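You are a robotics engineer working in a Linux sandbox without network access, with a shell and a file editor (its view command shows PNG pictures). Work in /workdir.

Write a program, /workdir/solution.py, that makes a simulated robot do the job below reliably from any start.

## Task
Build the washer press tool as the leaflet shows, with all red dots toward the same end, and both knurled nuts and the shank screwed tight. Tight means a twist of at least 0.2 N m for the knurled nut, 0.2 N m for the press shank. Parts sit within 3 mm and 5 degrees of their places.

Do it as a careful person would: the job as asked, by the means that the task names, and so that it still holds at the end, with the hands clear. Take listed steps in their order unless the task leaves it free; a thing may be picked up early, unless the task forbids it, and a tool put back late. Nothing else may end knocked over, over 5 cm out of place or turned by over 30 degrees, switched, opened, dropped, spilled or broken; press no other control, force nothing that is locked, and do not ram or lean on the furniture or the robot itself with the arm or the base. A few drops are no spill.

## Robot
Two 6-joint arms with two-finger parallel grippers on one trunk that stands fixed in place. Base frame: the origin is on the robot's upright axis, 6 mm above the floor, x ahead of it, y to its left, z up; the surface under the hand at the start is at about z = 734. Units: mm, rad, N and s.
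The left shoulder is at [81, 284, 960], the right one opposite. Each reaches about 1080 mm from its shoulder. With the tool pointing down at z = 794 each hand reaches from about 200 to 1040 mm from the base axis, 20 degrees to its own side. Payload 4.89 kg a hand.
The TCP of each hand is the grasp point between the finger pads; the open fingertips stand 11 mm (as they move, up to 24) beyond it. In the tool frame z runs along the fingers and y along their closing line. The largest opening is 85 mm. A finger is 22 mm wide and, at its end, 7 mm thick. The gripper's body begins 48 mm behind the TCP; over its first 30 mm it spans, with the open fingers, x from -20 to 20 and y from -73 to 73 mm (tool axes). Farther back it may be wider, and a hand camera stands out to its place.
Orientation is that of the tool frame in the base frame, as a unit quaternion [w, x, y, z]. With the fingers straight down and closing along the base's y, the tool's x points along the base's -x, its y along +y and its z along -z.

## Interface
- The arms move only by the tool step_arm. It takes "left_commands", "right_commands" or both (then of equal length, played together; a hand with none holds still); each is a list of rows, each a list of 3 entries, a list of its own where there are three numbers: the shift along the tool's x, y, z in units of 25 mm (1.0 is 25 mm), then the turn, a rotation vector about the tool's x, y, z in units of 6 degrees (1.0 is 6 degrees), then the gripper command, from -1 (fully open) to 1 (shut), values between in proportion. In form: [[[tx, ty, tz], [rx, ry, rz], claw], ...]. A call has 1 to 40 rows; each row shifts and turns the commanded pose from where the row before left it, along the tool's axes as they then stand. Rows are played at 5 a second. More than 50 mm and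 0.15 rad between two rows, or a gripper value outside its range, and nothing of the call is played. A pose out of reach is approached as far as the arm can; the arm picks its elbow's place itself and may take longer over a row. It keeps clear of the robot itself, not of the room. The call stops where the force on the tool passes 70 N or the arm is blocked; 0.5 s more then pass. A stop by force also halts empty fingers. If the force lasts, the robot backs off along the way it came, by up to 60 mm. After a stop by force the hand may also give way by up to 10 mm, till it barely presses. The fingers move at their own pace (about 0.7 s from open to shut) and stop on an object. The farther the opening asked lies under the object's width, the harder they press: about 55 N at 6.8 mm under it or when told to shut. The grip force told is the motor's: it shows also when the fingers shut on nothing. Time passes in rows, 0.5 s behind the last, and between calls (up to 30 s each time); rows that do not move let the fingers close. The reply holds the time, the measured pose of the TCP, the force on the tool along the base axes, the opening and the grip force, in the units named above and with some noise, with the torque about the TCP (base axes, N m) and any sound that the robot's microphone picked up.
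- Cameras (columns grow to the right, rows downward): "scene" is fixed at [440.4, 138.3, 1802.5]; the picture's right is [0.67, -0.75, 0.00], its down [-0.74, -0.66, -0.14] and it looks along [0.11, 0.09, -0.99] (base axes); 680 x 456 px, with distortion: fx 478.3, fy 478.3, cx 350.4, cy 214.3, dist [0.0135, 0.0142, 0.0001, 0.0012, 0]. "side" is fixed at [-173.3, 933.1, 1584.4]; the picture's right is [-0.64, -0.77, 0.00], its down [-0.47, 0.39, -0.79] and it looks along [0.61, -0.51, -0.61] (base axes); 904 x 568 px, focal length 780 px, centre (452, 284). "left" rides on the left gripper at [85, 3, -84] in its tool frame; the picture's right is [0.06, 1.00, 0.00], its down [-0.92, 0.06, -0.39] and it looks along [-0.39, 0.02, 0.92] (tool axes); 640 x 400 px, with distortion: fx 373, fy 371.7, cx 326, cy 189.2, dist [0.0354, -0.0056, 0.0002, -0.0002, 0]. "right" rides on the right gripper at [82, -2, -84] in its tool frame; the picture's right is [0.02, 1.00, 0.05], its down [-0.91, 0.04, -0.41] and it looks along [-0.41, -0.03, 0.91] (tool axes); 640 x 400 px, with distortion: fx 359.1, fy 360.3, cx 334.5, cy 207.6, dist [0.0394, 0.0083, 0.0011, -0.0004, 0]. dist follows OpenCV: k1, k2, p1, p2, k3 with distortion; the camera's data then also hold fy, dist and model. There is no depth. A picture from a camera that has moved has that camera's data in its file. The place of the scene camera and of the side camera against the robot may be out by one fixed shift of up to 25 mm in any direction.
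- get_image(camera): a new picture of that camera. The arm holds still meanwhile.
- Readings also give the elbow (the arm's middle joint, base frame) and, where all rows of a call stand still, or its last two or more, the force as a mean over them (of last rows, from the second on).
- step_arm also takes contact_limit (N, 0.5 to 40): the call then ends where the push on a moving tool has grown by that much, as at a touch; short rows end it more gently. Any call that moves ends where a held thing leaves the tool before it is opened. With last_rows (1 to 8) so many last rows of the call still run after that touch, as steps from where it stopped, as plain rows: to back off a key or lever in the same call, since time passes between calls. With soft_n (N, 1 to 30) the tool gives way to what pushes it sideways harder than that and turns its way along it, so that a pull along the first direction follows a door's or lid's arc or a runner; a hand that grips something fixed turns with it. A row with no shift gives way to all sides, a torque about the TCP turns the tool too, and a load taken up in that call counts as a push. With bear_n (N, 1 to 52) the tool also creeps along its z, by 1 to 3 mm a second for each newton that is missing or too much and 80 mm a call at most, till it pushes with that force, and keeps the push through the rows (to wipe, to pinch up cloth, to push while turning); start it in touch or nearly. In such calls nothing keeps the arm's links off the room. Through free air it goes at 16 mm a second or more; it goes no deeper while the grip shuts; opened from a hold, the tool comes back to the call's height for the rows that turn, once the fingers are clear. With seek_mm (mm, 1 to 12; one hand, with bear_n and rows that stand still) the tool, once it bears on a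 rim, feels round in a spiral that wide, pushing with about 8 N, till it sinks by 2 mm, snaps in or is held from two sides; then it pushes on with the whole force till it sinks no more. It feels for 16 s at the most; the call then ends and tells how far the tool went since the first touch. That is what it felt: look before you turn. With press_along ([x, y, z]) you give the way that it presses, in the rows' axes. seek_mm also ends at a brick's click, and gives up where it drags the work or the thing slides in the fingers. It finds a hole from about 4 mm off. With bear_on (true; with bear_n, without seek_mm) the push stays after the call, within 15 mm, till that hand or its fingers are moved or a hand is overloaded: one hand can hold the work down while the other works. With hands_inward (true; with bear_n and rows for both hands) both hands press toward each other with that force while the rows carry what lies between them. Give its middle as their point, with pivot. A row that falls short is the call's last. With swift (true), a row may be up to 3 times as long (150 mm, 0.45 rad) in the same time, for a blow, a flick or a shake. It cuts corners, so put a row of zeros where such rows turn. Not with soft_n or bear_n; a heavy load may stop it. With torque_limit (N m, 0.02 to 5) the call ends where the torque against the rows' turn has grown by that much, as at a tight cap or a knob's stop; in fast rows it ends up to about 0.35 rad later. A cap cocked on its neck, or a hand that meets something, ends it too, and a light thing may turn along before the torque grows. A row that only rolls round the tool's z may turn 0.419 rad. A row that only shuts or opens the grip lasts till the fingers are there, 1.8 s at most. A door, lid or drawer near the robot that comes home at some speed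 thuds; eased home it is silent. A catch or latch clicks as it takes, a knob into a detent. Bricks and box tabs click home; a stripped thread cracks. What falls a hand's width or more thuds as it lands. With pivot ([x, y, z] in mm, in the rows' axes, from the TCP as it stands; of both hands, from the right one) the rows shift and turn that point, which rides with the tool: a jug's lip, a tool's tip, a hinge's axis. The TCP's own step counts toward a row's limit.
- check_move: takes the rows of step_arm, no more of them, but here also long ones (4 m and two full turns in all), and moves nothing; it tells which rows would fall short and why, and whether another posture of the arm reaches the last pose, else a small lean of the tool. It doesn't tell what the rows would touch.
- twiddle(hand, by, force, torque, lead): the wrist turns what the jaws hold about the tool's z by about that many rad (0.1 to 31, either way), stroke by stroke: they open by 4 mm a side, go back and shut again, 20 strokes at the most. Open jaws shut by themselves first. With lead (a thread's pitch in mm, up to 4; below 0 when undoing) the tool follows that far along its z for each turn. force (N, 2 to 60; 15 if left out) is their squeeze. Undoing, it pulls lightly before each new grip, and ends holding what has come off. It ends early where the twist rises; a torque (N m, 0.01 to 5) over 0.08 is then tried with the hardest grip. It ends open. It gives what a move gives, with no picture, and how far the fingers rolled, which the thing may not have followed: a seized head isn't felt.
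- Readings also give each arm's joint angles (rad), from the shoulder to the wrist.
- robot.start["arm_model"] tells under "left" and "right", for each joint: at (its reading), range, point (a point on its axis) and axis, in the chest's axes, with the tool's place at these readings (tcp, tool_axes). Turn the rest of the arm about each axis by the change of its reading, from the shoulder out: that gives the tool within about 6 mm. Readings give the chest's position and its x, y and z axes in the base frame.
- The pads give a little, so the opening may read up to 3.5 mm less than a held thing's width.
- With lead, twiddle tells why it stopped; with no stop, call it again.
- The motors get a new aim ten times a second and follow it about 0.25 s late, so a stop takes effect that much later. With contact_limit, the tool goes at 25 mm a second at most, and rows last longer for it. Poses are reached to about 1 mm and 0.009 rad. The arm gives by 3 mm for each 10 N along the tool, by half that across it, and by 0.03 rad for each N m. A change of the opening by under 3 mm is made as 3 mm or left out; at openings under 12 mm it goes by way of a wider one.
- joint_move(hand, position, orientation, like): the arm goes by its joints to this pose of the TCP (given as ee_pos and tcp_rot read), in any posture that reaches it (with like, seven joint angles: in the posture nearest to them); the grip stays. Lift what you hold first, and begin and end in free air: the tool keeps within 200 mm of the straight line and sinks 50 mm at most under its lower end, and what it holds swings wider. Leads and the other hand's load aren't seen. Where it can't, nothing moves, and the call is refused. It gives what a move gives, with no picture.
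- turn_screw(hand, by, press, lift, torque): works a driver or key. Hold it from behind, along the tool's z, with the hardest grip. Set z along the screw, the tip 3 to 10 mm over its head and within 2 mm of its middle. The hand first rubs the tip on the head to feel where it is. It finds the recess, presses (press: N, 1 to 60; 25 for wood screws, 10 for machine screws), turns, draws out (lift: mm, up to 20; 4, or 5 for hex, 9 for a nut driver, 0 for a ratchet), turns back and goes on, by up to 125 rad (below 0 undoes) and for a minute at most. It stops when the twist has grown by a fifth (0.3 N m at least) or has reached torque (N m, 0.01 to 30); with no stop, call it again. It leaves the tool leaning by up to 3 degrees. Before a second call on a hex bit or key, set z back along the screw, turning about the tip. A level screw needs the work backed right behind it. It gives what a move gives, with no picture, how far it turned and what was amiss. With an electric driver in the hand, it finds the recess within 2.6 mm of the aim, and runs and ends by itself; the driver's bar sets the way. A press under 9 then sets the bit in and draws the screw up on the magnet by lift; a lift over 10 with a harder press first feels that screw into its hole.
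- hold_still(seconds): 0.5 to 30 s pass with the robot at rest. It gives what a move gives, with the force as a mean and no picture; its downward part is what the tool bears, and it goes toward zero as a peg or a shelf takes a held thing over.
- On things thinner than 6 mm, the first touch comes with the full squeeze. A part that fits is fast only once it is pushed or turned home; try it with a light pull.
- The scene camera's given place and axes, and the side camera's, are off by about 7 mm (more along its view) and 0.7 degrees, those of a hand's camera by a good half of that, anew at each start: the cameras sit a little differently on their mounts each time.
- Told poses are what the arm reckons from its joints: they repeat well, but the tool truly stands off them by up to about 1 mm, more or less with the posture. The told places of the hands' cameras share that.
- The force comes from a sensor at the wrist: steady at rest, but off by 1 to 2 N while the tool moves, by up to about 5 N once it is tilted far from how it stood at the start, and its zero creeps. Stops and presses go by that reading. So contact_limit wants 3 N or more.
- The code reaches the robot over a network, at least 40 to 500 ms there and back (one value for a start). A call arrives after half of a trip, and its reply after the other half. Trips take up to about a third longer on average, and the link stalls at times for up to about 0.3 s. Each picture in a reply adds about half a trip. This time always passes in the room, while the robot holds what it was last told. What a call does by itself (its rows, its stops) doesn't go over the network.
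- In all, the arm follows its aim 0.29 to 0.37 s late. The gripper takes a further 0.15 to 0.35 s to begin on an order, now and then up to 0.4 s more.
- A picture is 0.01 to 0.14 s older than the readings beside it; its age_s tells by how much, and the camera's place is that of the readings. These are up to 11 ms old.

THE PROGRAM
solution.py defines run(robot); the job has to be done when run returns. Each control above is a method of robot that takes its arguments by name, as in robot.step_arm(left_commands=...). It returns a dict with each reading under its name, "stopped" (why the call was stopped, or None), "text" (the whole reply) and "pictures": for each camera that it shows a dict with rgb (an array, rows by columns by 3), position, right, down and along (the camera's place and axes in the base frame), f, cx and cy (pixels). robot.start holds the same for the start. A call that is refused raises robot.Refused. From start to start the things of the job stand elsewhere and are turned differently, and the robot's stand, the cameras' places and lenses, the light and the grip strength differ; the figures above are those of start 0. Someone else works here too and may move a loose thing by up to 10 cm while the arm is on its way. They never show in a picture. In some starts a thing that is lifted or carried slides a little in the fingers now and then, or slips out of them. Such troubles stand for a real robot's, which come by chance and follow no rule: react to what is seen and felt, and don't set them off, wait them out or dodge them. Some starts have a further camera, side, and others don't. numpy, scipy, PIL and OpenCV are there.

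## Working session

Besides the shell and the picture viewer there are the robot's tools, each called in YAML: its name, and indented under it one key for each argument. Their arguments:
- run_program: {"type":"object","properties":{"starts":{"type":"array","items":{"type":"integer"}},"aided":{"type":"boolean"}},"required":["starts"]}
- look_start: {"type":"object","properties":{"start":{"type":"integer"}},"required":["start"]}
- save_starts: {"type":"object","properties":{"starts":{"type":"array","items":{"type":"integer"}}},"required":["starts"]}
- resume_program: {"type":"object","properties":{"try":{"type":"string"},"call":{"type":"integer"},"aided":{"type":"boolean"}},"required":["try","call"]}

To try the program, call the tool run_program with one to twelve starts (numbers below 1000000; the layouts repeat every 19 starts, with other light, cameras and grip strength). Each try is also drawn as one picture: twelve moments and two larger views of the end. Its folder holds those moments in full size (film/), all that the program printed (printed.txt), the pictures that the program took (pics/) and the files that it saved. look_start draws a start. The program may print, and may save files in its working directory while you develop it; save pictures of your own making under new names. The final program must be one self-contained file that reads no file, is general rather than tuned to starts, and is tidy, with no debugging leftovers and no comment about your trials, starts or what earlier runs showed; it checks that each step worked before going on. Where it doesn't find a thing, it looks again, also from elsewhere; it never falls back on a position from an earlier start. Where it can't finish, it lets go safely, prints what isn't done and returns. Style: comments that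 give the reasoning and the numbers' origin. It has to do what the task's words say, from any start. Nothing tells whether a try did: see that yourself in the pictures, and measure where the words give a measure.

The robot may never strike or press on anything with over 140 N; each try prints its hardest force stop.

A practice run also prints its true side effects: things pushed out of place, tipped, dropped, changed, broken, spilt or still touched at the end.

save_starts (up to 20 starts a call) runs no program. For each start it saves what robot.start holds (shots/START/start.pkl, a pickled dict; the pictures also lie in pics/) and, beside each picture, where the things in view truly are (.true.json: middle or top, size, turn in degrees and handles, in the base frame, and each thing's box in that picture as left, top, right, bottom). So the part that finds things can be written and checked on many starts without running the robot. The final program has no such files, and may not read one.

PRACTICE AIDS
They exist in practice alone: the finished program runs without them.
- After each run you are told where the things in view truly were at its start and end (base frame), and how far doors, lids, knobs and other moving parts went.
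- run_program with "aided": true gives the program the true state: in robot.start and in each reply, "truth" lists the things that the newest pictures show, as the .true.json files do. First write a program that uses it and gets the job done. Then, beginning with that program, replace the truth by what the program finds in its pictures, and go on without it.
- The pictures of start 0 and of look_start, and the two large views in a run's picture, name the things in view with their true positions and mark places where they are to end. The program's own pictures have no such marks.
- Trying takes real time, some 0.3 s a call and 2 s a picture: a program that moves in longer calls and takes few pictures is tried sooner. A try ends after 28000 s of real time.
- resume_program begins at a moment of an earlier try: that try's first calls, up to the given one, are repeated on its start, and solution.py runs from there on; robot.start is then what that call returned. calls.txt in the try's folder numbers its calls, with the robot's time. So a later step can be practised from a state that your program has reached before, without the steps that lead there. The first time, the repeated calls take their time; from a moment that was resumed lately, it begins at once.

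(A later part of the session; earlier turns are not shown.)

```bash
cd /workdir; cat src/60_plan.py src/75_handle.py
```

```text
# ---------------------------------------------------------------------------
# Choosing grasps
# ---------------------------------------------------------------------------

class Terrain:
    """The height of everything over the bench, mm by mm. What is above it can come and go straight up."""

    MARGINS = (1, 2, 4, 8)

    def __init__(self, things, level):
        self.low, self.level = np.array([100, -1000]), level
        height = np.full((1200, 2000), level, np.float32)
        for thing in things:
            outline = thing.outline
            grid = level_grid(np.floor(outline.min(0)) - 5, outline.max(0) + 5, 1, level).reshape(-1, 3)
            share = thing.shape.entry(local(thing.T, grid.mean(0) + 1e6 * Z), local(thing.T, grid), 0)
            np.maximum.at(height, self.cells(grid), level + 1e6 * (1 - share))
        self.height = height
        self.widened = [cv2.dilate(height, cv2.getStructuringElement(cv2.MORPH_ELLIPSE, (2 * m + 1,) * 2))
                        for m in self.MARGINS]

    def cells(self, points):
        return tuple(np.clip(np.round(points[..., :2] - self.low).astype(int), 0, (1199, 1999)).T)

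    def tightness(self, points):
        """A cost for the least sideways room around these points; infinite where they would touch."""
        cells = self.cells(points)
        for height, cost in zip(self.widened[::-1], (0, 0.3, 1.2, 3)):
            if (points[:, 2] - height[cells]).min() > 1:
                return cost
        return np.inf


# Where the pads take a round part: the middle of that stretch above its underside, and half its length.
# Pins are taken high, so that the fingers stay above the studs; rings must enter their holes halfway.
HANDLES = {"dowel": (36, 10), "pillar": (97, 13), "small ring": (11, 3), "large ring": (11, 3), "spring": (49, 11),
           "small punch": (58.5, 6), "large punch": (58.5, 6), "nut": (8.5, 5.5), "shank": (30, 14)}

Grasp = namedtuple("Grasp", "cost width tools")  # tools: poses that differ only by the part's own symmetry
Plan = namedtuple("Plan", "cost arm tool width goal")


def pinch(point, closing, up, width, lean, below, aside):
    """The tool pose whose pads cover a point, leaning about the closing line, with their lowest corner below it."""
    ahead = np.cross(closing, -up)
    axes = rot(lean * closing) @ np.c_[ahead, closing, -up]
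    side, slope = (1 if axes[:, 0] @ up <= 0 else -1), max(np.tan(abs(lean)), 1e-6)
    middle = (min(below / slope, 22 / np.cos(lean) - below * slope) - below * slope) / 2
    corner = point - below * up + (side * middle + aside) * ahead
    return pose(corner - axes @ (11 * side, 0, tip_reach(width)), axes)


def grasps(thing, scale):
    """All grasps worth trying, the plainest first."""
    shape, axes = thing.shape, thing.T[:3, :3].T
    z = thing.axis
    handles = []  # cost, point, width, how far the pads may reach below the point, closing lines, up
    if not shape.round:
        half, v = shape.halves[0], np.abs(axes[:, 2]).argmax()
        up = np.sign(axes[v, 2]) * np.eye(3)[v]
        point = shape.mids[0] + up * max(0, half[v] - 15)
        handles += [(4 * (k == 0), point, 2 * half[k], min(half[v] - 1.7, 6), [s * axes[k]], up @ axes)
                    for k, s in product(range(3), (1, -1)) if k != v and 2 * half[k] < 77]
        handles += [(5, (a, b, top - 10), d, 8, around(thing), z) for a, b, _, top, d in shape.rods if z[2] > 0.5]
    elif z[2] > 0.99:
        height, below = scale * np.array(HANDLES[thing.kind])
        handles.append((0, height * Z, shape.size[0], below, around(thing), z))
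    else:
        length = shape.size[2]
        width = shape.rods[0, 4] if "punch" in thing.kind else shape.size[0]
        if z[2] < -0.99:
            handles.append((0, min(length / 2, 18) * Z, width, min(length / 2 - 1.7, 8), around(thing), -z))
        else:
            deepest = min(10, width / 2 - 1.2)
            handles += [(cost, share * length * Z, width, deepest, [s * unit(np.cross(z, Z))], Z)
                        for (cost, share), s in product([(0, 0.5), (1, 0.7), (1, 0.3)], (1, -1))]
            if abs(z[2]) < 0.2 and 30 < length < 77:
                handles += [(2, length / 2 * Z, length, deepest, [s * z], unit(Z - z * z[2])) for s in (1, -1)]
    found, asides = [], [0, 3, -3, 6, -6] + [10, -10, 14, -14] * (not shape.round)
    for cost, point, width, deepest, lines, up in handles:
        for lean, depth, aside in product(np.radians(np.arange(-60, 61, 7.5)), (1, 0.6, 0.35), asides):
            # Off their middle the pads must still cover a pin, which they don't when they lean far.
            covered = aside == 0 or abs(np.tan(lean)) < depth * deepest / 16 and (abs(aside) < 7 or len(lines) == 1)
            if covered and (depth > 0.5 or depth * deepest > 2.5):
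                tool = partial(pinch, apply(thing.T, point), up=up, width=width, lean=lean, below=depth * deepest, aside=aside)
                found.append(Grasp(cost + 3 * abs(lean) + 4 * lean ** 2 + 4 * (1 - depth) + abs(aside) / 3, width,
                                   partial(map, tool, lines)))
    return sorted(found, key=lambda grasp: grasp.cost)


def opening_for(width):
    """3 mm of play on each side; under 12 mm the jaws would first open wider by themselves."""
    return max(width + 6, 13)


class Planner:
    """Chooses the arm and the hand's pose: within reach, clear of all else, and as upright as can be."""

    def __init__(self, arms, terrain, scale, tried):
        self.arms, self.terrain, self.scale, self.tried = arms, terrain, scale, tried

    def easiest(self, arm, tools, points, rise, bound=np.inf):
        """Cost and index of the best tool pose under a bound; the hand must also reach this rise above it."""
        costs = []
        for n, T in enumerate(tools):
            if T[2, 2] < -0.48 and (strain := max(arm.strain(T), arm.strain(shifted(T, rise * Z)))) < 0.93:
                repeats = sum(norm((T - old)[:3, 3]) < 20 and norm((T - old)[:3, :3]) < 0.5 for old in self.tried)
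                costs.append((strain + 0.15 * abs(arm.wrist(T)[2]) + 8 * (1 + T[2, 2]) + 1.5 * repeats, n))
        best = np.inf, None
        for cost, n in sorted(costs):
            if cost < bound and (cost := cost + self.terrain.tightness(arm.body(tools[n], points))) < bound:
                best, bound = (cost, n), cost
        return best

    def transfer(self, thing, goals, rise, square=False):
        """The cheapest way to take the thing to one of the goal poses, coming down on it from this rise.

        With square, the tool's z must run along the part's own axis, as for screwing it on.
        """
        goals = np.array(goals)
        if thing.shape.reversible and thing.axis[2] < 0.8:
            goals = np.vstack([goals, goals @ thing.shape.flip])
        best = Plan(np.inf, None, None, None, None)
        for grasp, arm in product(grasps(thing, self.scale), self.arms):
            if grasp.cost >= best.cost:
                break
            tools, points = list(grasp.tools()), hand_points(round(grasp.width), round(opening_for(grasp.width) + 1))
            hold = inv(tools[0]) @ thing.T
            if square and (norm(hold[:2, 3]) > 0.1 or hold[2, 2] > -0.9999):
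                continue
            if thing.distance(apply(tools[0], points[points[:, 2] < -47])).min() < 2:
                continue
            taking, n = self.easiest(arm, tools, points, 35, best.cost - grasp.cost)
            if n is not None:
                ends = goals @ inv(thing.T) @ tools[n]
                level = np.abs(ends[:, 2, 1]) < abs(tools[n][2, 1]) + 0.1  # no finger much lower than the other
                leaving, m = self.easiest(arm, ends[level], points, rise, best.cost - grasp.cost - taking)
                if m is not None:
                    best = Plan(grasp.cost + taking + leaving, arm, tools[n], grasp.width, goals[level][m])
        return best if best.arm else None

    def leave(self, arm, goals):
        """The best of these poses for the thing that the arm holds."""
        points = hand_points(round(arm.width), round(opening_for(arm.width) + 1))
        n = self.easiest(arm, np.array(goals) @ inv(arm.load.T), points, 30)[1]
        return None if n is None else goals[n]

    def touch(self, point, opening, rise):
        """An arm and a pose with its fingertips on a point: upright if possible, and with the nearer hand."""
        for lean, arm in product((0, 0.15, 0.3), sorted(self.arms, key=lambda arm: norm(arm.T[:3, 3] - point))):
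            tools = [pinch(point, rot(yaw * Z) @ Y, Z, opening, s * lean, 0.1, 0)
                     for yaw, s in product(np.radians(np.arange(0, 360, 10)), (1, -1))]
            n = self.easiest(arm, [shifted(T, 2 * Z) for T in tools], hand_points(opening, opening), rise)[1]
            if n is not None:
                return arm, tools[n]
        return None, None


# ---------------------------------------------------------------------------
# Taking things and putting them down
# ---------------------------------------------------------------------------

# One picture tells depth poorly, so each fit of a held thing keeps one coordinate. Just gripped, it is still
# at the height that was measured before. Later it may have sagged, or swung about the closing line.
GRIPPED = np.array([2, 2, 0.02, 0.01, 0.005, 0.01])
SAGGED = np.array([0.02, 1, 3, 0.01, 0.01, 0.01])
SWUNG = np.array([1, 1, 5, 0.01, 0.2, 0.01])


class Handler(Scout):
    def __init__(self, robot):
        super().__init__(robot)
        self.tried = []  # the grasps that were tried for the present step; others go first

    def planner(self, *without, arms=None):
        things = [t for t in self.world.things if t not in without]
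        return Planner(arms or self.arms, Terrain(things, self.world.level), self.world.scale, self.tried)

    def take(self, things, plan_for):
        """Take the thing with the best plan, after measuring it closely. Returns the plan, if there is one."""
        world = self.world
        plans = [(plan_for(self.planner(thing), thing), thing) for thing in things]
        plan, thing = min((p for p in plans if p[0]), key=lambda p: p[0].cost, default=(None, None))
        if plan is None:
            return None
        arm = plan.arm
        if not world.update(thing, self.two_looks(arm, thing.centre, plan.tool)):
            raise Mishap(f"the {thing.kind} is no longer where it was")
        plan = plan_for(self.planner(thing, arms=[arm]), thing)
        if plan is None:
            return None
        note("take", thing.kind, arm.side, "cost", plan.cost, "at", thing.centre, "tilt", np.degrees(np.arccos(min(1, thing.axis[2]))), "lean", np.degrees(np.arccos(min(1, -plan.tool[2, 2]))))
        self.clasp(plan, thing)
        world.things.remove(thing)
        arm.load = thing.at(inv(arm.T) @ thing.T)
        arm.load.T, arm.load_match = self.fit_load(arm, arm.look(), arm.load.T, GRIPPED)
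        arm.first_hold = arm.load.T
        note("load", arm.load.T[:3, 3], (arm.held.T - thing.T)[:3, 3] @ arm.T[:3, :3], arm.load_match)
        # The heaviest part weighs under 12 N; a harder pull means that something hangs on.
        if arm.feel(arm.within_reach(shifted(arm.aim, 30 * Z)), 5, 25):
            if arm.holding:
                self.release(arm)
            raise Mishap(f"the {thing.kind} did not come along")
        return plan

    def clasp(self, plan, thing):
        """Close the fingers on a thing, after a last look from just above it."""
        arm, tool, closing = plan.arm, plan.tool, plan.tool[:3, 1]
        self.tried.append(tool)
        arm.opening = opening_for(plan.width)
        above = shifted(tool, 30 * unit(Z - closing * closing[2]))
        self.travel(arm, above)
        arm.settle(above)
        view, others = arm.look(), self.world.besides(thing)
        seen = fit(thing, [view], others)
        note("last look", seen.centre - thing.centre, match(seen, [view], others))
        if match(seen, [view], others) < 0.7 * POOR_MATCH or norm(seen.centre - thing.centre) > 2.5:
            raise Mishap(f"the {thing.kind} has moved")
        if arm.feel(tool, 5, 6) and norm((arm.T - tool)[:3, 3]) > 1.5:
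            raise Mishap(f"the fingers met something beside the {thing.kind}")
        arm.grip(plan.width - 8)  # the full squeeze needs 6.8 mm
        note("gripped", arm.width - plan.width, arm.force)
        if not (arm.holding and -4.5 < arm.width - plan.width < 2.5):
            raise Mishap(f"the fingers closed to {arm.width:.0f} mm, which is not the {thing.kind}'s width")

    def fit_load(self, arm, view, start, sigma, reaches=CLOSE):
        """The held thing's pose in the tool frame, fitted from this start, and its match."""
        closing = arm.T[:3, 1]
        ahead = unit(np.cross(Z, closing))
        pads = pose(apply(arm.T, 15 * Z), np.c_[ahead, closing, np.cross(ahead, closing)])
        seen = fit(arm.load.at(arm.T @ start), [view], self.world.things, reaches, sigma, pads)
        return inv(arm.T) @ seen.T, match(seen, [view], self.world.things)

    def check_load(self, arm):
        """Measure how the thing sits in the fingers now. Returns the picture."""
        if not arm.holding:
            raise Mishap(f"the {arm.load.kind} slipped out of the fingers")
        view = arm.look()
        T, quality = self.fit_load(arm, view, arm.first_hold, SAGGED)
        note("load now", arm.load.at(T).centre - arm.load.at(arm.first_hold).centre, np.degrees(rotvec(T @ inv(arm.first_hold)))[1], quality)
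        if quality > 0.85 * arm.load_match and norm((T - arm.first_hold)[:3, 3]) < 1.6:
            T = self.fit_load(arm, view, arm.first_hold, GRIPPED)[0]
        else:
            starts = [shifted(turned(arm.first_hold, pitch * Y, 15 * Z), (x, 0, z))
                      for x, z, pitch in product((-5, 0, 5), (-5, 0, 5, 10), (-0.4, -0.2, 0, 0.2, 0.4))]
            sags = [shifted(arm.first_hold, z * arm.T[2, :3]) for z in range(-15, 10, 3)]
            for sigma, tries, luck in ((SAGGED, sags, 0.06), (SWUNG, starts, 0.13)):  # luck: what freedom alone gains
                best = max((self.fit_load(arm, view, start, sigma, (10,) + CLOSE) for start in tries), key=lambda f: f[1])
                note("load far", arm.load.at(best[0]).centre - arm.load.at(arm.first_hold).centre, np.degrees(rotvec(best[0] @ inv(arm.first_hold)))[1], best[1])
                if best[1] > quality + luck:
                    T, quality = best
                    note("SLID")
        arm.load.T = T
        view.hands.append(arm.held)
        return view

    def release(self, arm, thing=None):
        self.world.things.append(thing or arm.held)
        arm.load = None
        arm.grip(opening_for(arm.width))
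        arm.move(arm.within_reach(shifted(arm.aim, 35 * Z)), step=10)

    def set_down(self, arm, goal):
        self.travel(arm, shifted(goal @ inv(arm.load.T), 25 * Z))
        self.check_load(arm)
        tool = goal @ inv(arm.load.T)
        arm.move(shifted(tool, 20 * Z), step=10)
        if not arm.feel(shifted(tool, 5 * Z), 5, 6):
            arm.feel(shifted(tool, -12 * Z), 1, 4)
        note("set down", arm.load.kind, arm.held.centre, (arm.T - tool)[:3, 3])
        thing = arm.held
        self.release(arm, thing)
        if 0.1 < abs(thing.axis[2]) < 0.99 or thing.outline[:, 2].min() > self.world.level + 3:  # it topples or drops
            self.world.forget(thing)

    def lift_clear(self, arm):
        """Lift the held thing gently above all that it might hang on. Returns whether it came free."""
        rise = self.world.top_near([arm.held.centre], arm.load.shape.radius + 10) + 25 - arm.held.outline[:, 2].min()
        return rise < 0 or not arm.feel(arm.within_reach(shifted(arm.aim, rise * Z)), 5, 25)

    def free_hands(self):
        """After a mishap: note what was dropped, put down what is still held, and open the fingers."""
        for arm in self.arms:
            if arm.load and not arm.holding:
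                self.world.lost.append(arm.held.centre)
                arm.load = None
            if arm.load and not self.lift_clear(arm):
                self.release(arm)
            elif arm.load:
                planner = self.planner()
                goals = (planner.leave(arm, rests) for rests in self.world.rests_aside(arm.held, self.arms))
                goal = next((G for G in goals if G is not None), None)
                if goal is None:
                    arm.feel(shifted(arm.aim, -200 * Z), 5, 6)
                    self.release(arm)
                else:
                    self.set_down(arm, goal)
            elif arm.opening < arm.width - 1:
                arm.grip(opening_for(arm.width))

    def move_aside(self, thing):
        """Put a thing on free bench, as nearly upright as it can be turned."""
        for goals in self.world.rests_aside(thing, self.arms):
            plan = self.take([thing], lambda planner, t: planner.transfer(t, goals, 30))
            if plan:
                self.set_down(plan.arm, plan.goal)
                return True
        return False

    def make_ready(self, thing):
        """Bring a thing one step nearer to being taken as its seat needs: move it, or else a neighbour."""
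        if self.move_aside(thing):
            return
        *_, goals = self.world.rests_aside(thing, self.arms)
        near = sorted((t for t in self.world.loose() if t is not thing), key=lambda t: t.distance(thing.centre))[:4]
        for group in [[t] for t in near] + [near]:
            if self.planner(thing, *group).transfer(thing, goals, 30) and any(self.move_aside(t) for t in group):
                return
        self.world.forget(thing, ghost=True)  # perhaps it was misjudged
        raise Mishap(f"the fingers can't get at the {thing.kind}")

    def bring_near(self, threads):
        """Pull the bolster by a stud until an upright hand can work at each of these points above it."""
        world, bolster = self.world, self.world.bolster

        def strain(T):
            return max(min(arm.strain(pose(point, DOWN)) for arm in self.arms) for point in apply(T, threads))

        if strain(bolster.T) < 0.85:
            return
        arm = self.nearest_arm(bolster.centre)
        if not world.track_bolster(self.two_looks(arm, bolster.centre, pose(axes=DOWN))):
            self.regain_bolster()
        stud, way, end, blockers = min(world.pulls(), key=lambda pull: norm(pull.way) + 60 * len(pull.blockers)
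                                       + 60 * max(strain(pull.end), 0.4) + 1000 * max(strain(pull.end), 0.75)
                                       + 40 * (norm(pull.way) > 46))  # it should stay within 5 cm of its place
        note("pull", way, strain(bolster.T), strain(end), [t.kind for t in blockers])
        for thing in blockers:
            self.move_aside(thing)
        plan = self.planner(bolster).transfer(stud, [shifted(stud.T, way)], 30)
        if plan is None:
            raise Mishap("the bolster stands out of reach")
        self.clasp(plan, bolster)
        plan.arm.feel(shifted(plan.arm.aim, way), 3, 35)
        world.move_bolster(end)
        plan.arm.grip(opening_for(plan.width))
        if not world.track_bolster(self.two_looks(plan.arm, bolster.centre, plan.tool)):
            self.regain_bolster()
```

```bash
cd /workdir; cat src/45_world.py src/20_parts.py src/35_bench.py
```

```text
Pull = namedtuple("Pull", "stud way end blockers")


class World(Finder):
    """What is known of the bench and of everything on it, as the work goes on."""

    def __init__(self, bench, bolster, leaflet):
        super().__init__(bench, bolster, leaflet)
        self.built = {}  # seat: the thing that sits there
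        self.lost = []  # where things were last seen that have not been looked for yet
        self.spots = self.room = None  # spots of bare mat, and how far the mat is bare around each

    def start_over(self, views):
        """Forget all that is loose, and find it in pictures of the whole bench."""
        eyes = np.array([view.eye for view in views])
        low, high = eyes.min(0) - 100, eyes.max(0) + (250, 100, 0)
        self.things = [self.bolster, *self.built.values(), *self.of_kind("leaflet"),
                       *find_boards(views, self.bench, low, high, BOARD * self.scale)]
        self.ghosts.clear()
        self.find(list(KIT), views, low, high)
        grid = level_grid(low, high, 5.0, self.level)
        bare = cv2.medianBlur(np.uint8(census(views, grid, is_mat) > 0.5), 3)
        room = 5 * cv2.distanceTransform(np.pad(bare, 1), cv2.DIST_L2, 5)[1:-1, 1:-1]
        self.spots, self.room = grid[room > 15], room[room > 15]

    def loose(self, kind=None):
        return [t for t in self.things if t.kind in ([kind] if kind else PARTS) and t not in self.built.values()]

    def on_bolster(self, thing):
        return self.bolster.distance(np.r_[thing.centre[:2], self.level + 10]) < 0

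    def home(self, seat):
        return self.bolster.T @ pose(self.scale * np.array([seat.x, seat.y, seat.z]))

    def top_near(self, points, distance):
        """The height of the tallest thing, the leaflet apart, within this distance of any of the points."""
        outlines = np.vstack([t.outline for t in self.things if t.kind != "leaflet"])
        near = np.any([norm((outlines - point)[:, :2], axis=1) < distance for point in points], axis=0)
        return outlines[near, 2].max(initial=self.level)

    @staticmethod
    def measure(guesses, views, others, sigma=LOOSE):
        """The best fit from any of these guesses, and its match. The first wins unless another is clearly better.

        A tilt that moves no edge by 1.8 mm is within the cameras' error, and is taken for none.
        """
        found = []
        for guess in guesses:
            seen = fit(guess, views, others, CLOSE, sigma)
            tilt = swing(seen.axis, np.copysign(1, seen.axis[2]) * Z)
            if norm(tilt) * seen.shape.radius < 1.8:
                seen = fit(seen.at(turned(seen.T, tilt, seen.centre)), views, others, CLOSE[1:], UPRIGHT)
            found.append((seen, match(seen, views, others)))
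        best = max(found, key=lambda f: f[1])
        note("measure", guess.kind, found[0][0].centre - guesses[0].centre, np.array([f[1] for f in found[:9]]))
        return best if best[1] > found[0][1] + 0.04 else found[0]

    def update(self, thing, views):
        """Measure a loose thing again, also which way up it is. Returns whether it is still there.

        A pin's flanks fit anywhere along its length, so the ends of a lying one are sought from several starts.
        From afar, a nut or ring that stands on its rim looks much like one that lies flat.
        """
        shape = thing.shape
        poses = [thing.T] + [thing.T @ shape.flip] * (shape.round and not shape.reversible)
        if shape.round and shape.squat:
            foot = (*thing.centre[:2], thing.outline[:, 2].min())
            poses += [shifted(t.T, foot) for tip in (0, np.pi, np.pi / 2) for t in self.rests(thing.kind, tip)]
        elif shape.round and abs(thing.axis[2]) < 0.8:
            poses += [shifted(T, slide * thing.axis) for T in poses for slide in (4, -4, 8, -8, 12, -12)]
        seen, quality = self.measure([thing.at(T) for T in poses], views, self.besides(thing))
        if quality < POOR_MATCH or evidence(seen, views, self.besides(thing)) < -0.05:
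            self.forget(thing, ghost=True)
            return False
        thing.T = seen.T
        if abs(seen.axis[2]) < 0.8:  # the height errs by a mm or two, which may be half of a lying pin's radius
            sunk = -min(t.distance(seen.outline).min() for t in [self.bench, *self.of_kind("board")])
            thing.T = shifted(thing.T, np.clip(sunk, 0, 3) * Z)
        if shape.reversible and seen.axis[2] < 0:
            thing.T = thing.T @ shape.flip
        return True

    def forget(self, thing, ghost=False):
        self.things.remove(thing)
        self.ghosts += [thing, thing.at(thing.T @ thing.shape.flip)] * ghost
        self.lost.append(thing.centre)

    def move_bolster(self, T):
        change = T @ inv(self.bolster.T)
        for thing in [self.bolster, *self.built.values()]:
            thing.T = change @ thing.T

    def track_bolster(self, views, guess=None):
        """Follow the bolster, which slides easily, with all that is on it. Returns whether the views show it."""
        before = self.bolster.T
        self.move_bolster(before if guess is None else guess)
        others = self.besides(self.bolster)
        fits = [fit(self.bolster, views, others, reaches + CLOSE, UPRIGHT) for reaches in ((), (20, 14, 10))]
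        quality, seen = max(((match(t, views, others), t) for t in fits), key=lambda f: f[0])
        note("bolster", (seen.T - before)[:3, 3], np.degrees(rotvec(seen.T @ inv(before))[2]), quality)
        there = quality > 0.42 and abs(seen.T[2, 3] - self.level) < 4
        self.move_bolster(seen.T if there else before)
        return there

    def moved_bolster(self, views):
        """The bolster's likeliest pose after a move of up to 12 cm and a quarter turn."""
        sheets = [Sheet(view, self.level) for view in views]
        spots = level_grid((-120, -120), (121, 121), 2.5, 0).reshape(-1, 3)
        turns = [self.bolster.at(turned(self.bolster.T, a * Z, self.bolster.centre)) for a in np.arange(-0.8, 0.8, 0.03)]
        return max((best_shift(thing, spots, sheets) for thing in turns), key=lambda f: f[0])[1].T

    def pulls(self):
        """The ways to drag the bolster by a stud, roughly toward the robot, and the parts in each way."""
        size, height = self.bolster.shape.size, self.shapes["dowel"].size[2]
        near = [(t, t.outline) for t in self.besides(self.bolster) if t not in self.built.values()]
        for (x, y), angle in product(self.scale * np.array(STUDS), np.arange(-1.2, 1.3, 0.2)):
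            stud = Thing("dowel", self.shapes["dowel"], self.bolster.T @ pose((x, y, size[2] - height)))
            T, step = self.bolster.T, rot(angle * Z) @ (-5, 0, 0)
            for n in range(1, 30):
                # Pulled off its middle it trails round; its friction acts about 90 mm from the middle.
                lever = T[:3, :3] @ (x, y, 0)
                T = shifted(turned(T, np.cross(lever, step) / (lever @ lever + 90 ** 2), T[:3, 3] + lever), step)
                met = [t for t, outline in near if self.bolster.at(T).distance(outline).min() < 4]
                if any(t.kind not in PARTS for t in met):
                    break
                yield Pull(stud, n * step, T, met)

    def roomy_spots(self, thing, arms):
        """Three spots of bare mat that both arms reach, with room for a thing and the fingers round it."""
        room = np.min([self.room] + [t.distance(self.spots + 5 * Z) for t in self.things], axis=0)
        reach = np.max([norm((self.spots - arm.base)[:, :2], axis=1) for arm in arms], axis=0)
        score = (np.minimum(room, thing.shape.radius + 50) - 0.4 * np.maximum(reach - 820, 0)
                 - 0.02 * norm(self.spots - thing.centre, axis=1) - 1000 * (room < thing.shape.radius + 5))
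        for _ in range(3):
            spot = self.spots[score.argmax()]
            score[norm(self.spots - spot, axis=1) < 40] -= 50
            yield spot

    def rests_aside(self, thing, arms):
        """Lists of poses in which a thing can be let go on free bench, the most useful list first.

        Best is upright; a ring or nut also falls upright from a tilt. What can't be turned that far in one go
        is left a quarter turn from upright and pointing another way. At worst it is only brought into the open.
        A leaning finger may reach lower than the thing, which must then drop by a small gap.
        """
        shape, axes, tilt = thing.shape, thing.T[:3, :3], np.arccos(np.clip(thing.axis[2], -1, 1))
        hinges = [unit(np.cross(thing.axis, Z))] if abs(thing.axis[2]) < 0.99 else around(thing)

        def tilted(angle):
            return [rot((tilt - angle) * hinge) @ axes for hinge in hinges]

        ways = [([np.eye(3)], 0)]  # the thing's axes, and the gap under it
        if shape.squat and tilt > 0.6:
            ways += [(tilted(0.45), 0), (tilted(0.45), 5)] if shape.round else [([np.eye(3)], 6), ([np.eye(3)], 14)]
        if tilt > 1:
            quarters = tilted(np.pi / 2) if shape.round else [rot(s * np.pi / 2 * Y) for s in (1, -1)]
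            ways += [(quarters, gap) for gap in (0, 6, 14)[:1 + 2 * shape.round]]
        spots = list(self.roomy_spots(thing, arms))
        for choices, gap in ways + [([axes], 0), ([axes], 6)]:
            posed = [thing.at(pose(axes=rot(spin * Z) @ a)) for a in choices for spin in np.radians(np.arange(0, 360, 15))]
            posed = [t for t in posed if t.axis[:2] @ thing.axis[:2] < 0.2]
            feet = [(*t.centre[:2], t.outline[:, 2].min() - gap) for t in posed]
            yield [shifted(t.T, spot - foot) for spot in spots for t, foot in zip(posed, feet)]

# ---------------------------------------------------------------------------
# The kit, in its nominal sizes as measured in close-up pictures. All of it scales
# by one factor, which the bolster gives. A part's origin is the middle of its
# underside as it is built in, and its x points to the end with the red dot.
# ---------------------------------------------------------------------------

def plate(length, width, height, holes, dot=None, studs=()):
    return Shape([(0, 0, 0, height, length, width)], [(x, y, height, top, d) for x, y, top, d in studs],
                 [(x, y, height, d) for x, y, d in holes], dot and (*dot[:2], height, dot[2]))


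def spindle(*sections, bore=None, blind=False):
    """A round part from (length, diameter) sections, the lowest first."""
    tops = np.cumsum([length for length, _ in sections])
    mouths = [] if bore is None else [0] if blind else [0, tops[-1]]
    return Shape([], [(0, 0, top - length, top, d) for top, (length, d) in zip(tops, sections)],
                 [(0, 0, z, bore) for z in mouths])


STUDS, DOWELS, PILLARS = [(33, -20), (-33, 20)], [(33, 20), (-33, -20)], [(64, 0), (-64, 0)]
CORNERS = [(x, y, 8.5) for x, y in STUDS + DOWELS]
KIT = {  # kind: (how many, shape)
    "bolster": (1, plate(190, 110, 22, [(*p, 8.2) for p in DOWELS] + [(*p, 16.3) for p in PILLARS],
                         (82, -42, 10), [(*p, 60, 8) for p in STUDS])),
    "die plate": (1, plate(88, 54, 14, CORNERS + [(18, 0, 24.4), (-18, 0, 14.4)], (38, 0, 6))),
    "stripper plate": (1, plate(88, 54, 10, CORNERS + [(18, 0, 16.6), (-18, 0, 8.6)], (38, 0, 6))),
    "punch plate": (1, plate(164, 50, 18, [(*p, 16.3) for p in PILLARS] + [(18, 0, 16.2), (-18, 0, 8.2)],
                             (46, -16, 6), [(0, 0, 42, 10)])),
    "backing plate": (1, plate(72, 40, 16, [(0, 0, 10.8)], (28, 0, 6))),
    "strip guide": (2, plate(88, 14, 8, [(33, 0, 8.8), (-33, 0, 8.8)])),
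    "dowel": (2, spindle((46, 8))),
    "pillar": (2, spindle((110, 16))),
    "small ring": (1, spindle((14, 14), bore=8.4)),
    "large ring": (1, spindle((14, 24), bore=16.5)),
    "spring": (2, spindle((60, 30), bore=17)),
    "small punch": (1, spindle((55, 8), (7, 13))),
    "large punch": (1, spindle((55, 16), (7, 21))),
    "nut": (2, spindle((3.5, 19), (10, 22), bore=8.8)),
    "shank": (1, spindle((22, 25), (6, 20), (16, 25), bore=10.4, blind=True)),
    # Wooden sockets on the board of pins: not parts, but in the fingers' way and much like parts.
    "dowel socket": (2, spindle((14, 20), bore=9.2)),
    "pillar socket": (2, spindle((24.5, 28), bore=17.3)),
    "small socket": (1, spindle((21.6, 20), bore=9.2)),
    "large socket": (1, spindle((21.6, 28), bore=17.3)),
}
PARTS = [kind for kind in KIT if kind != "bolster" and "socket" not in kind]
BOARD, RAIL = 12, 8  # thickness of the two boards, and of the rails that the thin plates lie on


# ---------------------------------------------------------------------------
# Large surfaces, found by their colour
# ---------------------------------------------------------------------------

def level_grid(low, high, cell, z):
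    x, y = np.meshgrid(np.arange(low[0], high[0], cell), np.arange(low[1], high[1], cell))
    return np.stack([x, y, np.full_like(x, z)], -1)


def census(views, grid, vote):
    """For each grid point the mean vote of the colours it has in the views that see it."""
    total, count = 0, 0.01
    for view in views:
        colour, seen = view.laid_on(grid)
        total, count = total + vote(colour) * seen, count + seen
    return total / count


def best_run(values):
    """Start and end of the stretch with the largest sum."""
    sums = np.r_[0, np.cumsum(values)]
    end = (sums - np.minimum.accumulate(sums)).argmax()
    return end - sums[end::-1].argmin(), end


def best_rectangle(grid, votes, across):
    """Pose, length and width of the rectangle that holds the most votes, around their densest patch.

    Whatever lies on a surface can vote zero, and then doesn't disturb its outline.
    """
    cell = grid[0, 1, 0] - grid[0, 0, 0]
    dense = cv2.blur(votes, (int(across / 3 / cell),) * 2, borderType=cv2.BORDER_CONSTANT)
    seed = grid.reshape(-1, 3)[dense.argmax()]
    near = (norm(grid - seed, axis=2) < across) & (votes != 0)
    points, votes, n = (grid[near] - seed) / cell, votes[near], int(across / cell) + 2
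    found = []
    for angle in np.radians(np.arange(-45, 45, 0.5)):
        i, j = (np.round(points @ rot(angle * Z)[:, :2]).astype(int) + n).T
        table = np.bincount(i * 2 * n + j, votes, 4 * n * n).reshape(2 * n, 2 * n)
        c, d = n - n // 5, n + n // 5
        for _ in range(3):
            a, b = best_run(table[:, c:d].sum(1))
            c, d = best_run(table[a:b].sum(0))
        middle = rot(angle * Z) @ [(a + b - 1) / 2 - n, (c + d - 1) / 2 - n, 0]
        found.append((table[a:b, c:d].sum(), pose(seed + cell * middle, rot(angle * Z)), cell * (b - a), cell * (d - c)))
    return max(found, key=lambda f: f[0])[1:]


def find_bolster(views, low, high, level):
    """The bolster's pose to within about a centimetre, from its blue top and its red dot."""
    shape = KIT["bolster"][1]
    grid = level_grid(low, high, 3.0, level + shape.dot[2])
    T, length, width = best_rectangle(grid, census(views, grid, lambda c: 2.0 * is_blue(c) - 1), 200)
    if not (min(length, width) > 75 and 140 < max(length, width) < 240):
        return None
    T = T @ pose(-shape.dot[2] * Z, rot((width > length) * np.pi / 2 * Z))
    red = census(views, grid, is_red)
    ends = [T, T @ pose(axes=rot(np.pi * Z))]
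    return Thing("bolster", shape, max(ends, key=lambda E: red[norm(grid - apply(E, shape.dot[:3]), axis=2) < 25].sum()))


def find_bench(view, around):
    """The bench's top as a slab with its x pointing away from the robot."""
    grid = level_grid(around - 800, around + 800, 5.0, around[2])
    T, depth, length = best_rectangle(grid, census([view], grid, lambda c: 1.5 * is_mat(c) - 0.5), 1200)
    return Thing("bench", Shape([(0, 0, -40, 0, depth, length)]), T)


def find_leaflet(view, bench, around):
    """The leaflet on its stand, from the sharpest step to paper behind the bolster: its lower edge."""
    grid = level_grid(around - 600, around + 600, 3.0, around[2])
    paper = np.uint8(census([view], grid, is_paper) > 0.5)
    paper = cv2.morphologyEx(paper, cv2.MORPH_CLOSE, np.ones((3, 3)))
    points = grid[(paper > 0) & ((grid - around) @ bench.T[:3, 0] > 60)] - around
    found = []
    for angle in heading(bench.T[:3, 0]) + np.arange(-0.7, 0.7, 0.01):
        depth = points @ rot(angle * Z)[:, 0]
        counts = np.histogram(depth, np.arange(0, 700, 3))[0]
        step = np.convolve(counts, [1, 1, 1, -1, -1, -1], "same")
        found.append((step.max(), angle, 3.0 * step.argmax()))
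    sharpness, angle, depth = max(found)
    if sharpness < 120:  # less than 12 cm of edge
        return None
    T = pose(around, rot(angle * Z)) @ pose(depth * X)
    strip = local(T, points + around)
    counts, along = np.histogram(strip[np.abs(strip[:, 0] - 6) < 6, 1], np.arange(-600, 600, 9))
    ends = along[list(best_run(np.where(counts > 3, 1, -4)))]
    return Thing("leaflet", Shape([(80, ends.mean(), 0, 330, 160, np.ptp(ends) + 20)]), T @ pose(axes=rot(0.4 * Y)))


def find_boards(views, bench, low, high, thickness):
    grid = level_grid(low, high, 2.0, bench.T[2, 3] + thickness)
    votes = census(views, grid, lambda c: 1.0 * is_wood(c) - is_mat(c))
    votes[bench.distance(grid - (thickness + 20) * Z) > -8] = -1  # the floor is brown too
    boards = []
    for _ in range(2):
        T, length, width = best_rectangle(grid, votes, 300)
        if min(length, width) > 120:
            boards.append(Thing("board", Shape([(0, 0, -thickness, 0, length, width)]), T))
            votes[boards[-1].distance(grid) < 10] = -1
    return boards
```

```bash
cd /workdir; cat dev/wrap.py dev/x.py dev/build.sh dev/ed.py dev/sum.py; sed -n 1,200p dev/util.py | grep -n "def \|class " ; cat dev/y.py
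```

```text
# ---- development wrapper (never part of the final program)
import sys as _sys, types as _types, pickle as _pickle, time as _time, traceback as _tb, os as _os
np.set_printoptions(precision=2, suppress=True, linewidth=250)
_T0 = _time.time()
_log = open('log.txt', 'w', buffering=1); _S = dict(n=0, t=0, job=None, views=[])
def note(*a): print('%d %.0f' % (_S['n'], _S['t']), *[round(float(x), 2) if isinstance(x, (float, np.floating)) else x for x in a], file=_log)
class Proxy:
    def __init__(s, r): s.r = r; s.start = r.start; s.Refused = r.Refused
    def __reduce__(s): return (int, ())
    def __getattr__(s, name):
        def call(**k):
            _S['n'] += 1
            if _S['t'] > CAP or _time.time() - _T0 > 60 * WALL: raise RuntimeError('time cap')
            r = getattr(s.r, name)(**k); _S['t'] = r.get('time', _S['t'])
            if name != 'get_image' and (r.get('stopped') or name != 'step_arm' or 'seek_mm' in k) and 'changed by as much' not in (r.get('stopped') or ''):
                note('  #', name, {a: b for a, b in k.items() if 'commands' not in a}, '|', ' '.join(l for l in r['text'].split('\n') if not l.startswith(('left_', 'right_', 'chest', 'time', 'left joints', 'right joints'))).replace('the force on the tool changed by as much as was asked; the commanded pose now lies on the row\'s line, as far along as the tool got', 'CONTACT')[:420])
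            return r
        return call
def _register():
    m = _types.ModuleType('lib'); m.__dict__.update({k: v for k, v in globals().items() if k != '__name__'}); _sys.modules['lib'] = m
    for c in (Shape, Thing, Camera, View, World, Arm, Job, Seat, Plan): c.__module__ = 'lib'
_look = Arm.look
def _look2(s):
    v = _look(s); w = _S['job'].world
    _S['views'].append((_S['n'], s.side, s.T, s.width, s.load and (s.load.kind, s.held.T), [(t.kind, t.T) for t in w.things if t.kind in KIT] if w else [])); return v
Arm.look = _look2
def save(job, tag):
    _pickle.dump((job, _S['n']), open(f'state_{tag}.pkl', 'wb')); note('saved', tag, 'cpu', _time.process_time(), 'wall min', (_time.time() - _T0) / 60)
def run(robot):
    _register(); robot = Proxy(robot)
    if RESUME:
        job, _S['n'] = _pickle.load(open(RESUME, 'rb')); job.robot = robot
        for a in job.arms: a.robot = robot
        Shape.squat = property(lambda s: s.size[2] <= s.size[0], lambda s, v: None)
    else: job = Job(robot)
    _S['job'] = job
    try: script(job)
    except Exception: note(_tb.format_exc()); print(_tb.format_exc()[-400:])
    save(job, 'end'); _pickle.dump(_S['views'], open('views.pkl', 'wb'))
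RESUME=None
LAST=19; CAP=4000; WALL=110
def script(job):
    try:
        if not RESUME: job.survey(); save(job,'s')
        for n,seat in enumerate(SEATS[:LAST]):
            if seat not in job.world.built: job.mount(seat); save(job,n)
        note('DONE',job.faults); print('done',job.faults)
    except Mishap as e: note('GAVE UP',e); print('gave up',e)
    job.withdraw()
#!/bin/bash
# concatenates src/ into dev/lib.py (and solution.py with "sol" + extra files, or "final" without the notes)
cd /workdir; cat src/*.py > dev/lib.py
if [ "$1" = sol ]; then shift; cat dev/lib.py "$@" > solution.py; fi
if [ "$1" = final ]; then grep -v -E '^\s*note\(' dev/lib.py > solution.py; fi
python3 -m py_compile solution.py dev/lib.py
def edit(f,*pairs):
    f='/workdir/'+f; s=open(f).read()
    for a,b in zip(pairs[::2],pairs[1::2]):
        if isinstance(a,tuple):
            i=s.index(a[0]); j=s.index(a[1],i) if a[1] else len(s); s=s[:i]+b+s[j:]
        else:
            assert s.count(a)==1,(s.count(a),a); s=s.replace(a,b)
    open(f,'w').write(s)
import sys,glob,re
for d in sorted(glob.glob(f'/workdir/runs/{sys.argv[1]}_*'),key=lambda d:int(d.split('start')[1])):
    out=[];tries=0;ev=[];t=0
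    for l in open(d+'/log.txt'):
        m=re.match(r'(\d+) (\d+) (.*)',l)
        if not m:
            if 'Error' in l: ev.append(l.strip()[:100])
            continue
        n,t,s=m.groups()
        if s.startswith('above'): tries+=1
        elif s.startswith(('MISHAP','GAVE')): ev.append(f'<{n} '+s.replace('MISHAP ','').replace('the ','')[:60]+'>')
        elif s.startswith('SLID'): ev.append(f'SLID@{n}')
        elif s.startswith('sweep') and '[]' not in s: ev.append(s[7:])
        elif s.startswith(('set down','pull')): ev.append(s.split(' [')[0])
        elif s.startswith('DONE'): ev.append('DONE')
        elif s.startswith('saved'):
            k=s.split()[1]
            if tries>1 or ev: out.append(f'#{k}'+(f'x{tries}' if tries>1 else '')+' '+' '.join(ev[:7])+(f' ..{len(ev)} {ev[-1]}' if len(ev)>7 else ''))
            tries=0;ev=[]; last=k if k!='end' else last
    print(d.split('/')[-1],f't={t} last={last}',' | '.join(out))
7:def load(s):
14:def overlay(v,things,sc=2,others=None,crop=None,pad=12,dots=True):
24:def sheet(ims,cols,out='/workdir/dev/a.jpg'):
28:def fitdims(make,p,cases,reaches=(5,4,3,2,2,1.5,1.5),sig=3.,psig=(5,5,5,1e-3,1e-3,.1),fixed=()):
53:def loadc(s):
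64:def runviews(d,V):
72:def hit(v,u,w,z,flip=True):
74:def ortho(V,T,half,res,maxd=420):
82:def loadw(s,found=False):
87:class FakeRobot: start=pickle.load(open('/workdir/shots/0/start.pkl','rb'))
89:class Run:
91:    def __init__(s,name,state='end'):
95:    def view(s,n):
98:    def things(s,n): return [Thing(k,s.W.shapes[k],T) for k,T in s.log[n][5]]
99:    def held(s,n): h=s.log[n][4]; return h and Thing(h[0],s.W.shapes[h[0]],h[1])
100:    def show(s,ns,sc=1,cols=3,dots=True):
105:    def zoom(s,ns,point,half=45,sc=4,cols=4,dots=False):
112:    def survey(s):
SNUG=0.09
def _t(arm,squeeze):
    arm.move(arm.aim @ pose(axes=rot(min(0, 0.8 - arm.wrist(arm.T)[2]) * Z)))
    st=lambda tag:note(tag,arm.force,arm.torque,'roll',round(arm.wrist(arm.T)[2]*1000),'wall',_time.time()-_T0)
    st('free'); arm.grip(squeeze); st('gripped')
    for d in [-0.03]*8+[0.05]*12+[-0.03]*4:
        arm.play([arm.aim @ pose(axes=rot(d*Z))],rest=0); st(d)
    arm.play([],rest=5); st('rest')
    return 1
Job.tighten=staticmethod(_t)
```

```bash
cd /workdir; for s in 49 50; do grep -n "saved 7" -A32 runs/018_start$s/log.txt | cut -c1-330 | grep -v "tighten\|measure\|load"; echo; done
```

```text
117:312 629 saved 7 cpu 52.64 wall min 10.55
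119-317 645 take nut left cost 0.31 at [ 476.45 -113.89  757.63] tilt 0.0 lean 0.0
120-320 650 last look [-0.33 -0.22  0.23] 0.64
121-322 655 gripped -0.46 [ 0.2 -0.5 -0.8]
124-326 661 bolster [ 0.7  -1.32  0.09] 0.08 0.7
125-327 663 above [-0.26  0.23 12.44] entry 8.31 [ 0.1  0.7 -1. ]
126-330 671 caught True [ -0.4   1.1 -11. ]
127-334 742   # twiddle {'hand': 'left', 'by': 31, 'lead': 1.25, 'torque': 0.15} | fingers rolled: 16.057 strokes: 6
128-334 742 twiddled [0.   0.63 4.14] [-0.22 -0.01] 34.0 7.45
129-336 818   # twiddle {'hand': 'left', 'by': 31, 'lead': 1.25, 'torque': 0.15} | fingers rolled: 15.691 strokes: 7
130-336 818 twiddled [0.28 1.26 2.04] [0.07 0.55] 32.8 4.25
131-338 841   # twiddle {'hand': 'left', 'by': 31, 'lead': 1.25, 'torque': 0.15} | fingers rolled: 0.0 strokes: 2 stopped: the twist at the wrist rose to the torque asked for
132-338 841 twiddled [0.81 0.29 2.05] [0.27 0.63] 32.8 1.13
148-364 882 bolster [-0.1  -2.97  3.56] -0.75 0.12
149-377 910 bolster [-39.22 -88.82   0.3 ] 11.63 0.31

118:318 701 saved 7 cpu 49.48 wall min 11.55
120-323 716 take nut right cost 0.31 at [ 823.79 -316.87  743.39] tilt 0.0 lean 0.0
121-328 723 last look [-0.34  0.08  0.15] 0.59
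122-330 729 gripped -0.18 [0.7 0.6 0.7]
125-334 737 bolster [-0.57  0.68  1.25] -0.15 0.76
126-337 742 above [ 0.44 -0.02 11.66] entry 7.52 [ 0.5 -0.1  0.1]
127-340 751 caught True [-1.7 -1.  -3.9]
128-343 820   # twiddle {'hand': 'right', 'by': 31, 'lead': 1.25, 'torque': 0.15} | fingers rolled: 16.057 strokes: 6
129-343 820 twiddled [ 0.21 -1.31  4.06] [-0.29 -0.3 ] 31.3 7.36
130-345 887   # twiddle {'hand': 'right', 'by': 31, 'lead': 1.25, 'torque': 0.15} | fingers rolled: 15.708 strokes: 6
131-345 887 twiddled [ 2.02 -1.94  1.46] [-0.32 -0.05] 31.3 4.16
132-347 970   # twiddle {'hand': 'right', 'by': 31, 'lead': 1.25, 'torque': 0.15} | fingers rolled: 13.561 strokes: 8
133-347 970 twiddled [ 0.45 -1.65  1.06] [-0.25  0.16] 31.3 1.04
134-349 987   # twiddle {'hand': 'right', 'by': 31, 'lead': 1.25, 'torque': 0.15} | fingers rolled: 0.471 strokes: 2 stopped: the twist at the wrist rose to the torque asked for
135-349 987 twiddled [ 0.46 -1.73  0.26] [-0.29  0.32] 31.3 -1.66
```

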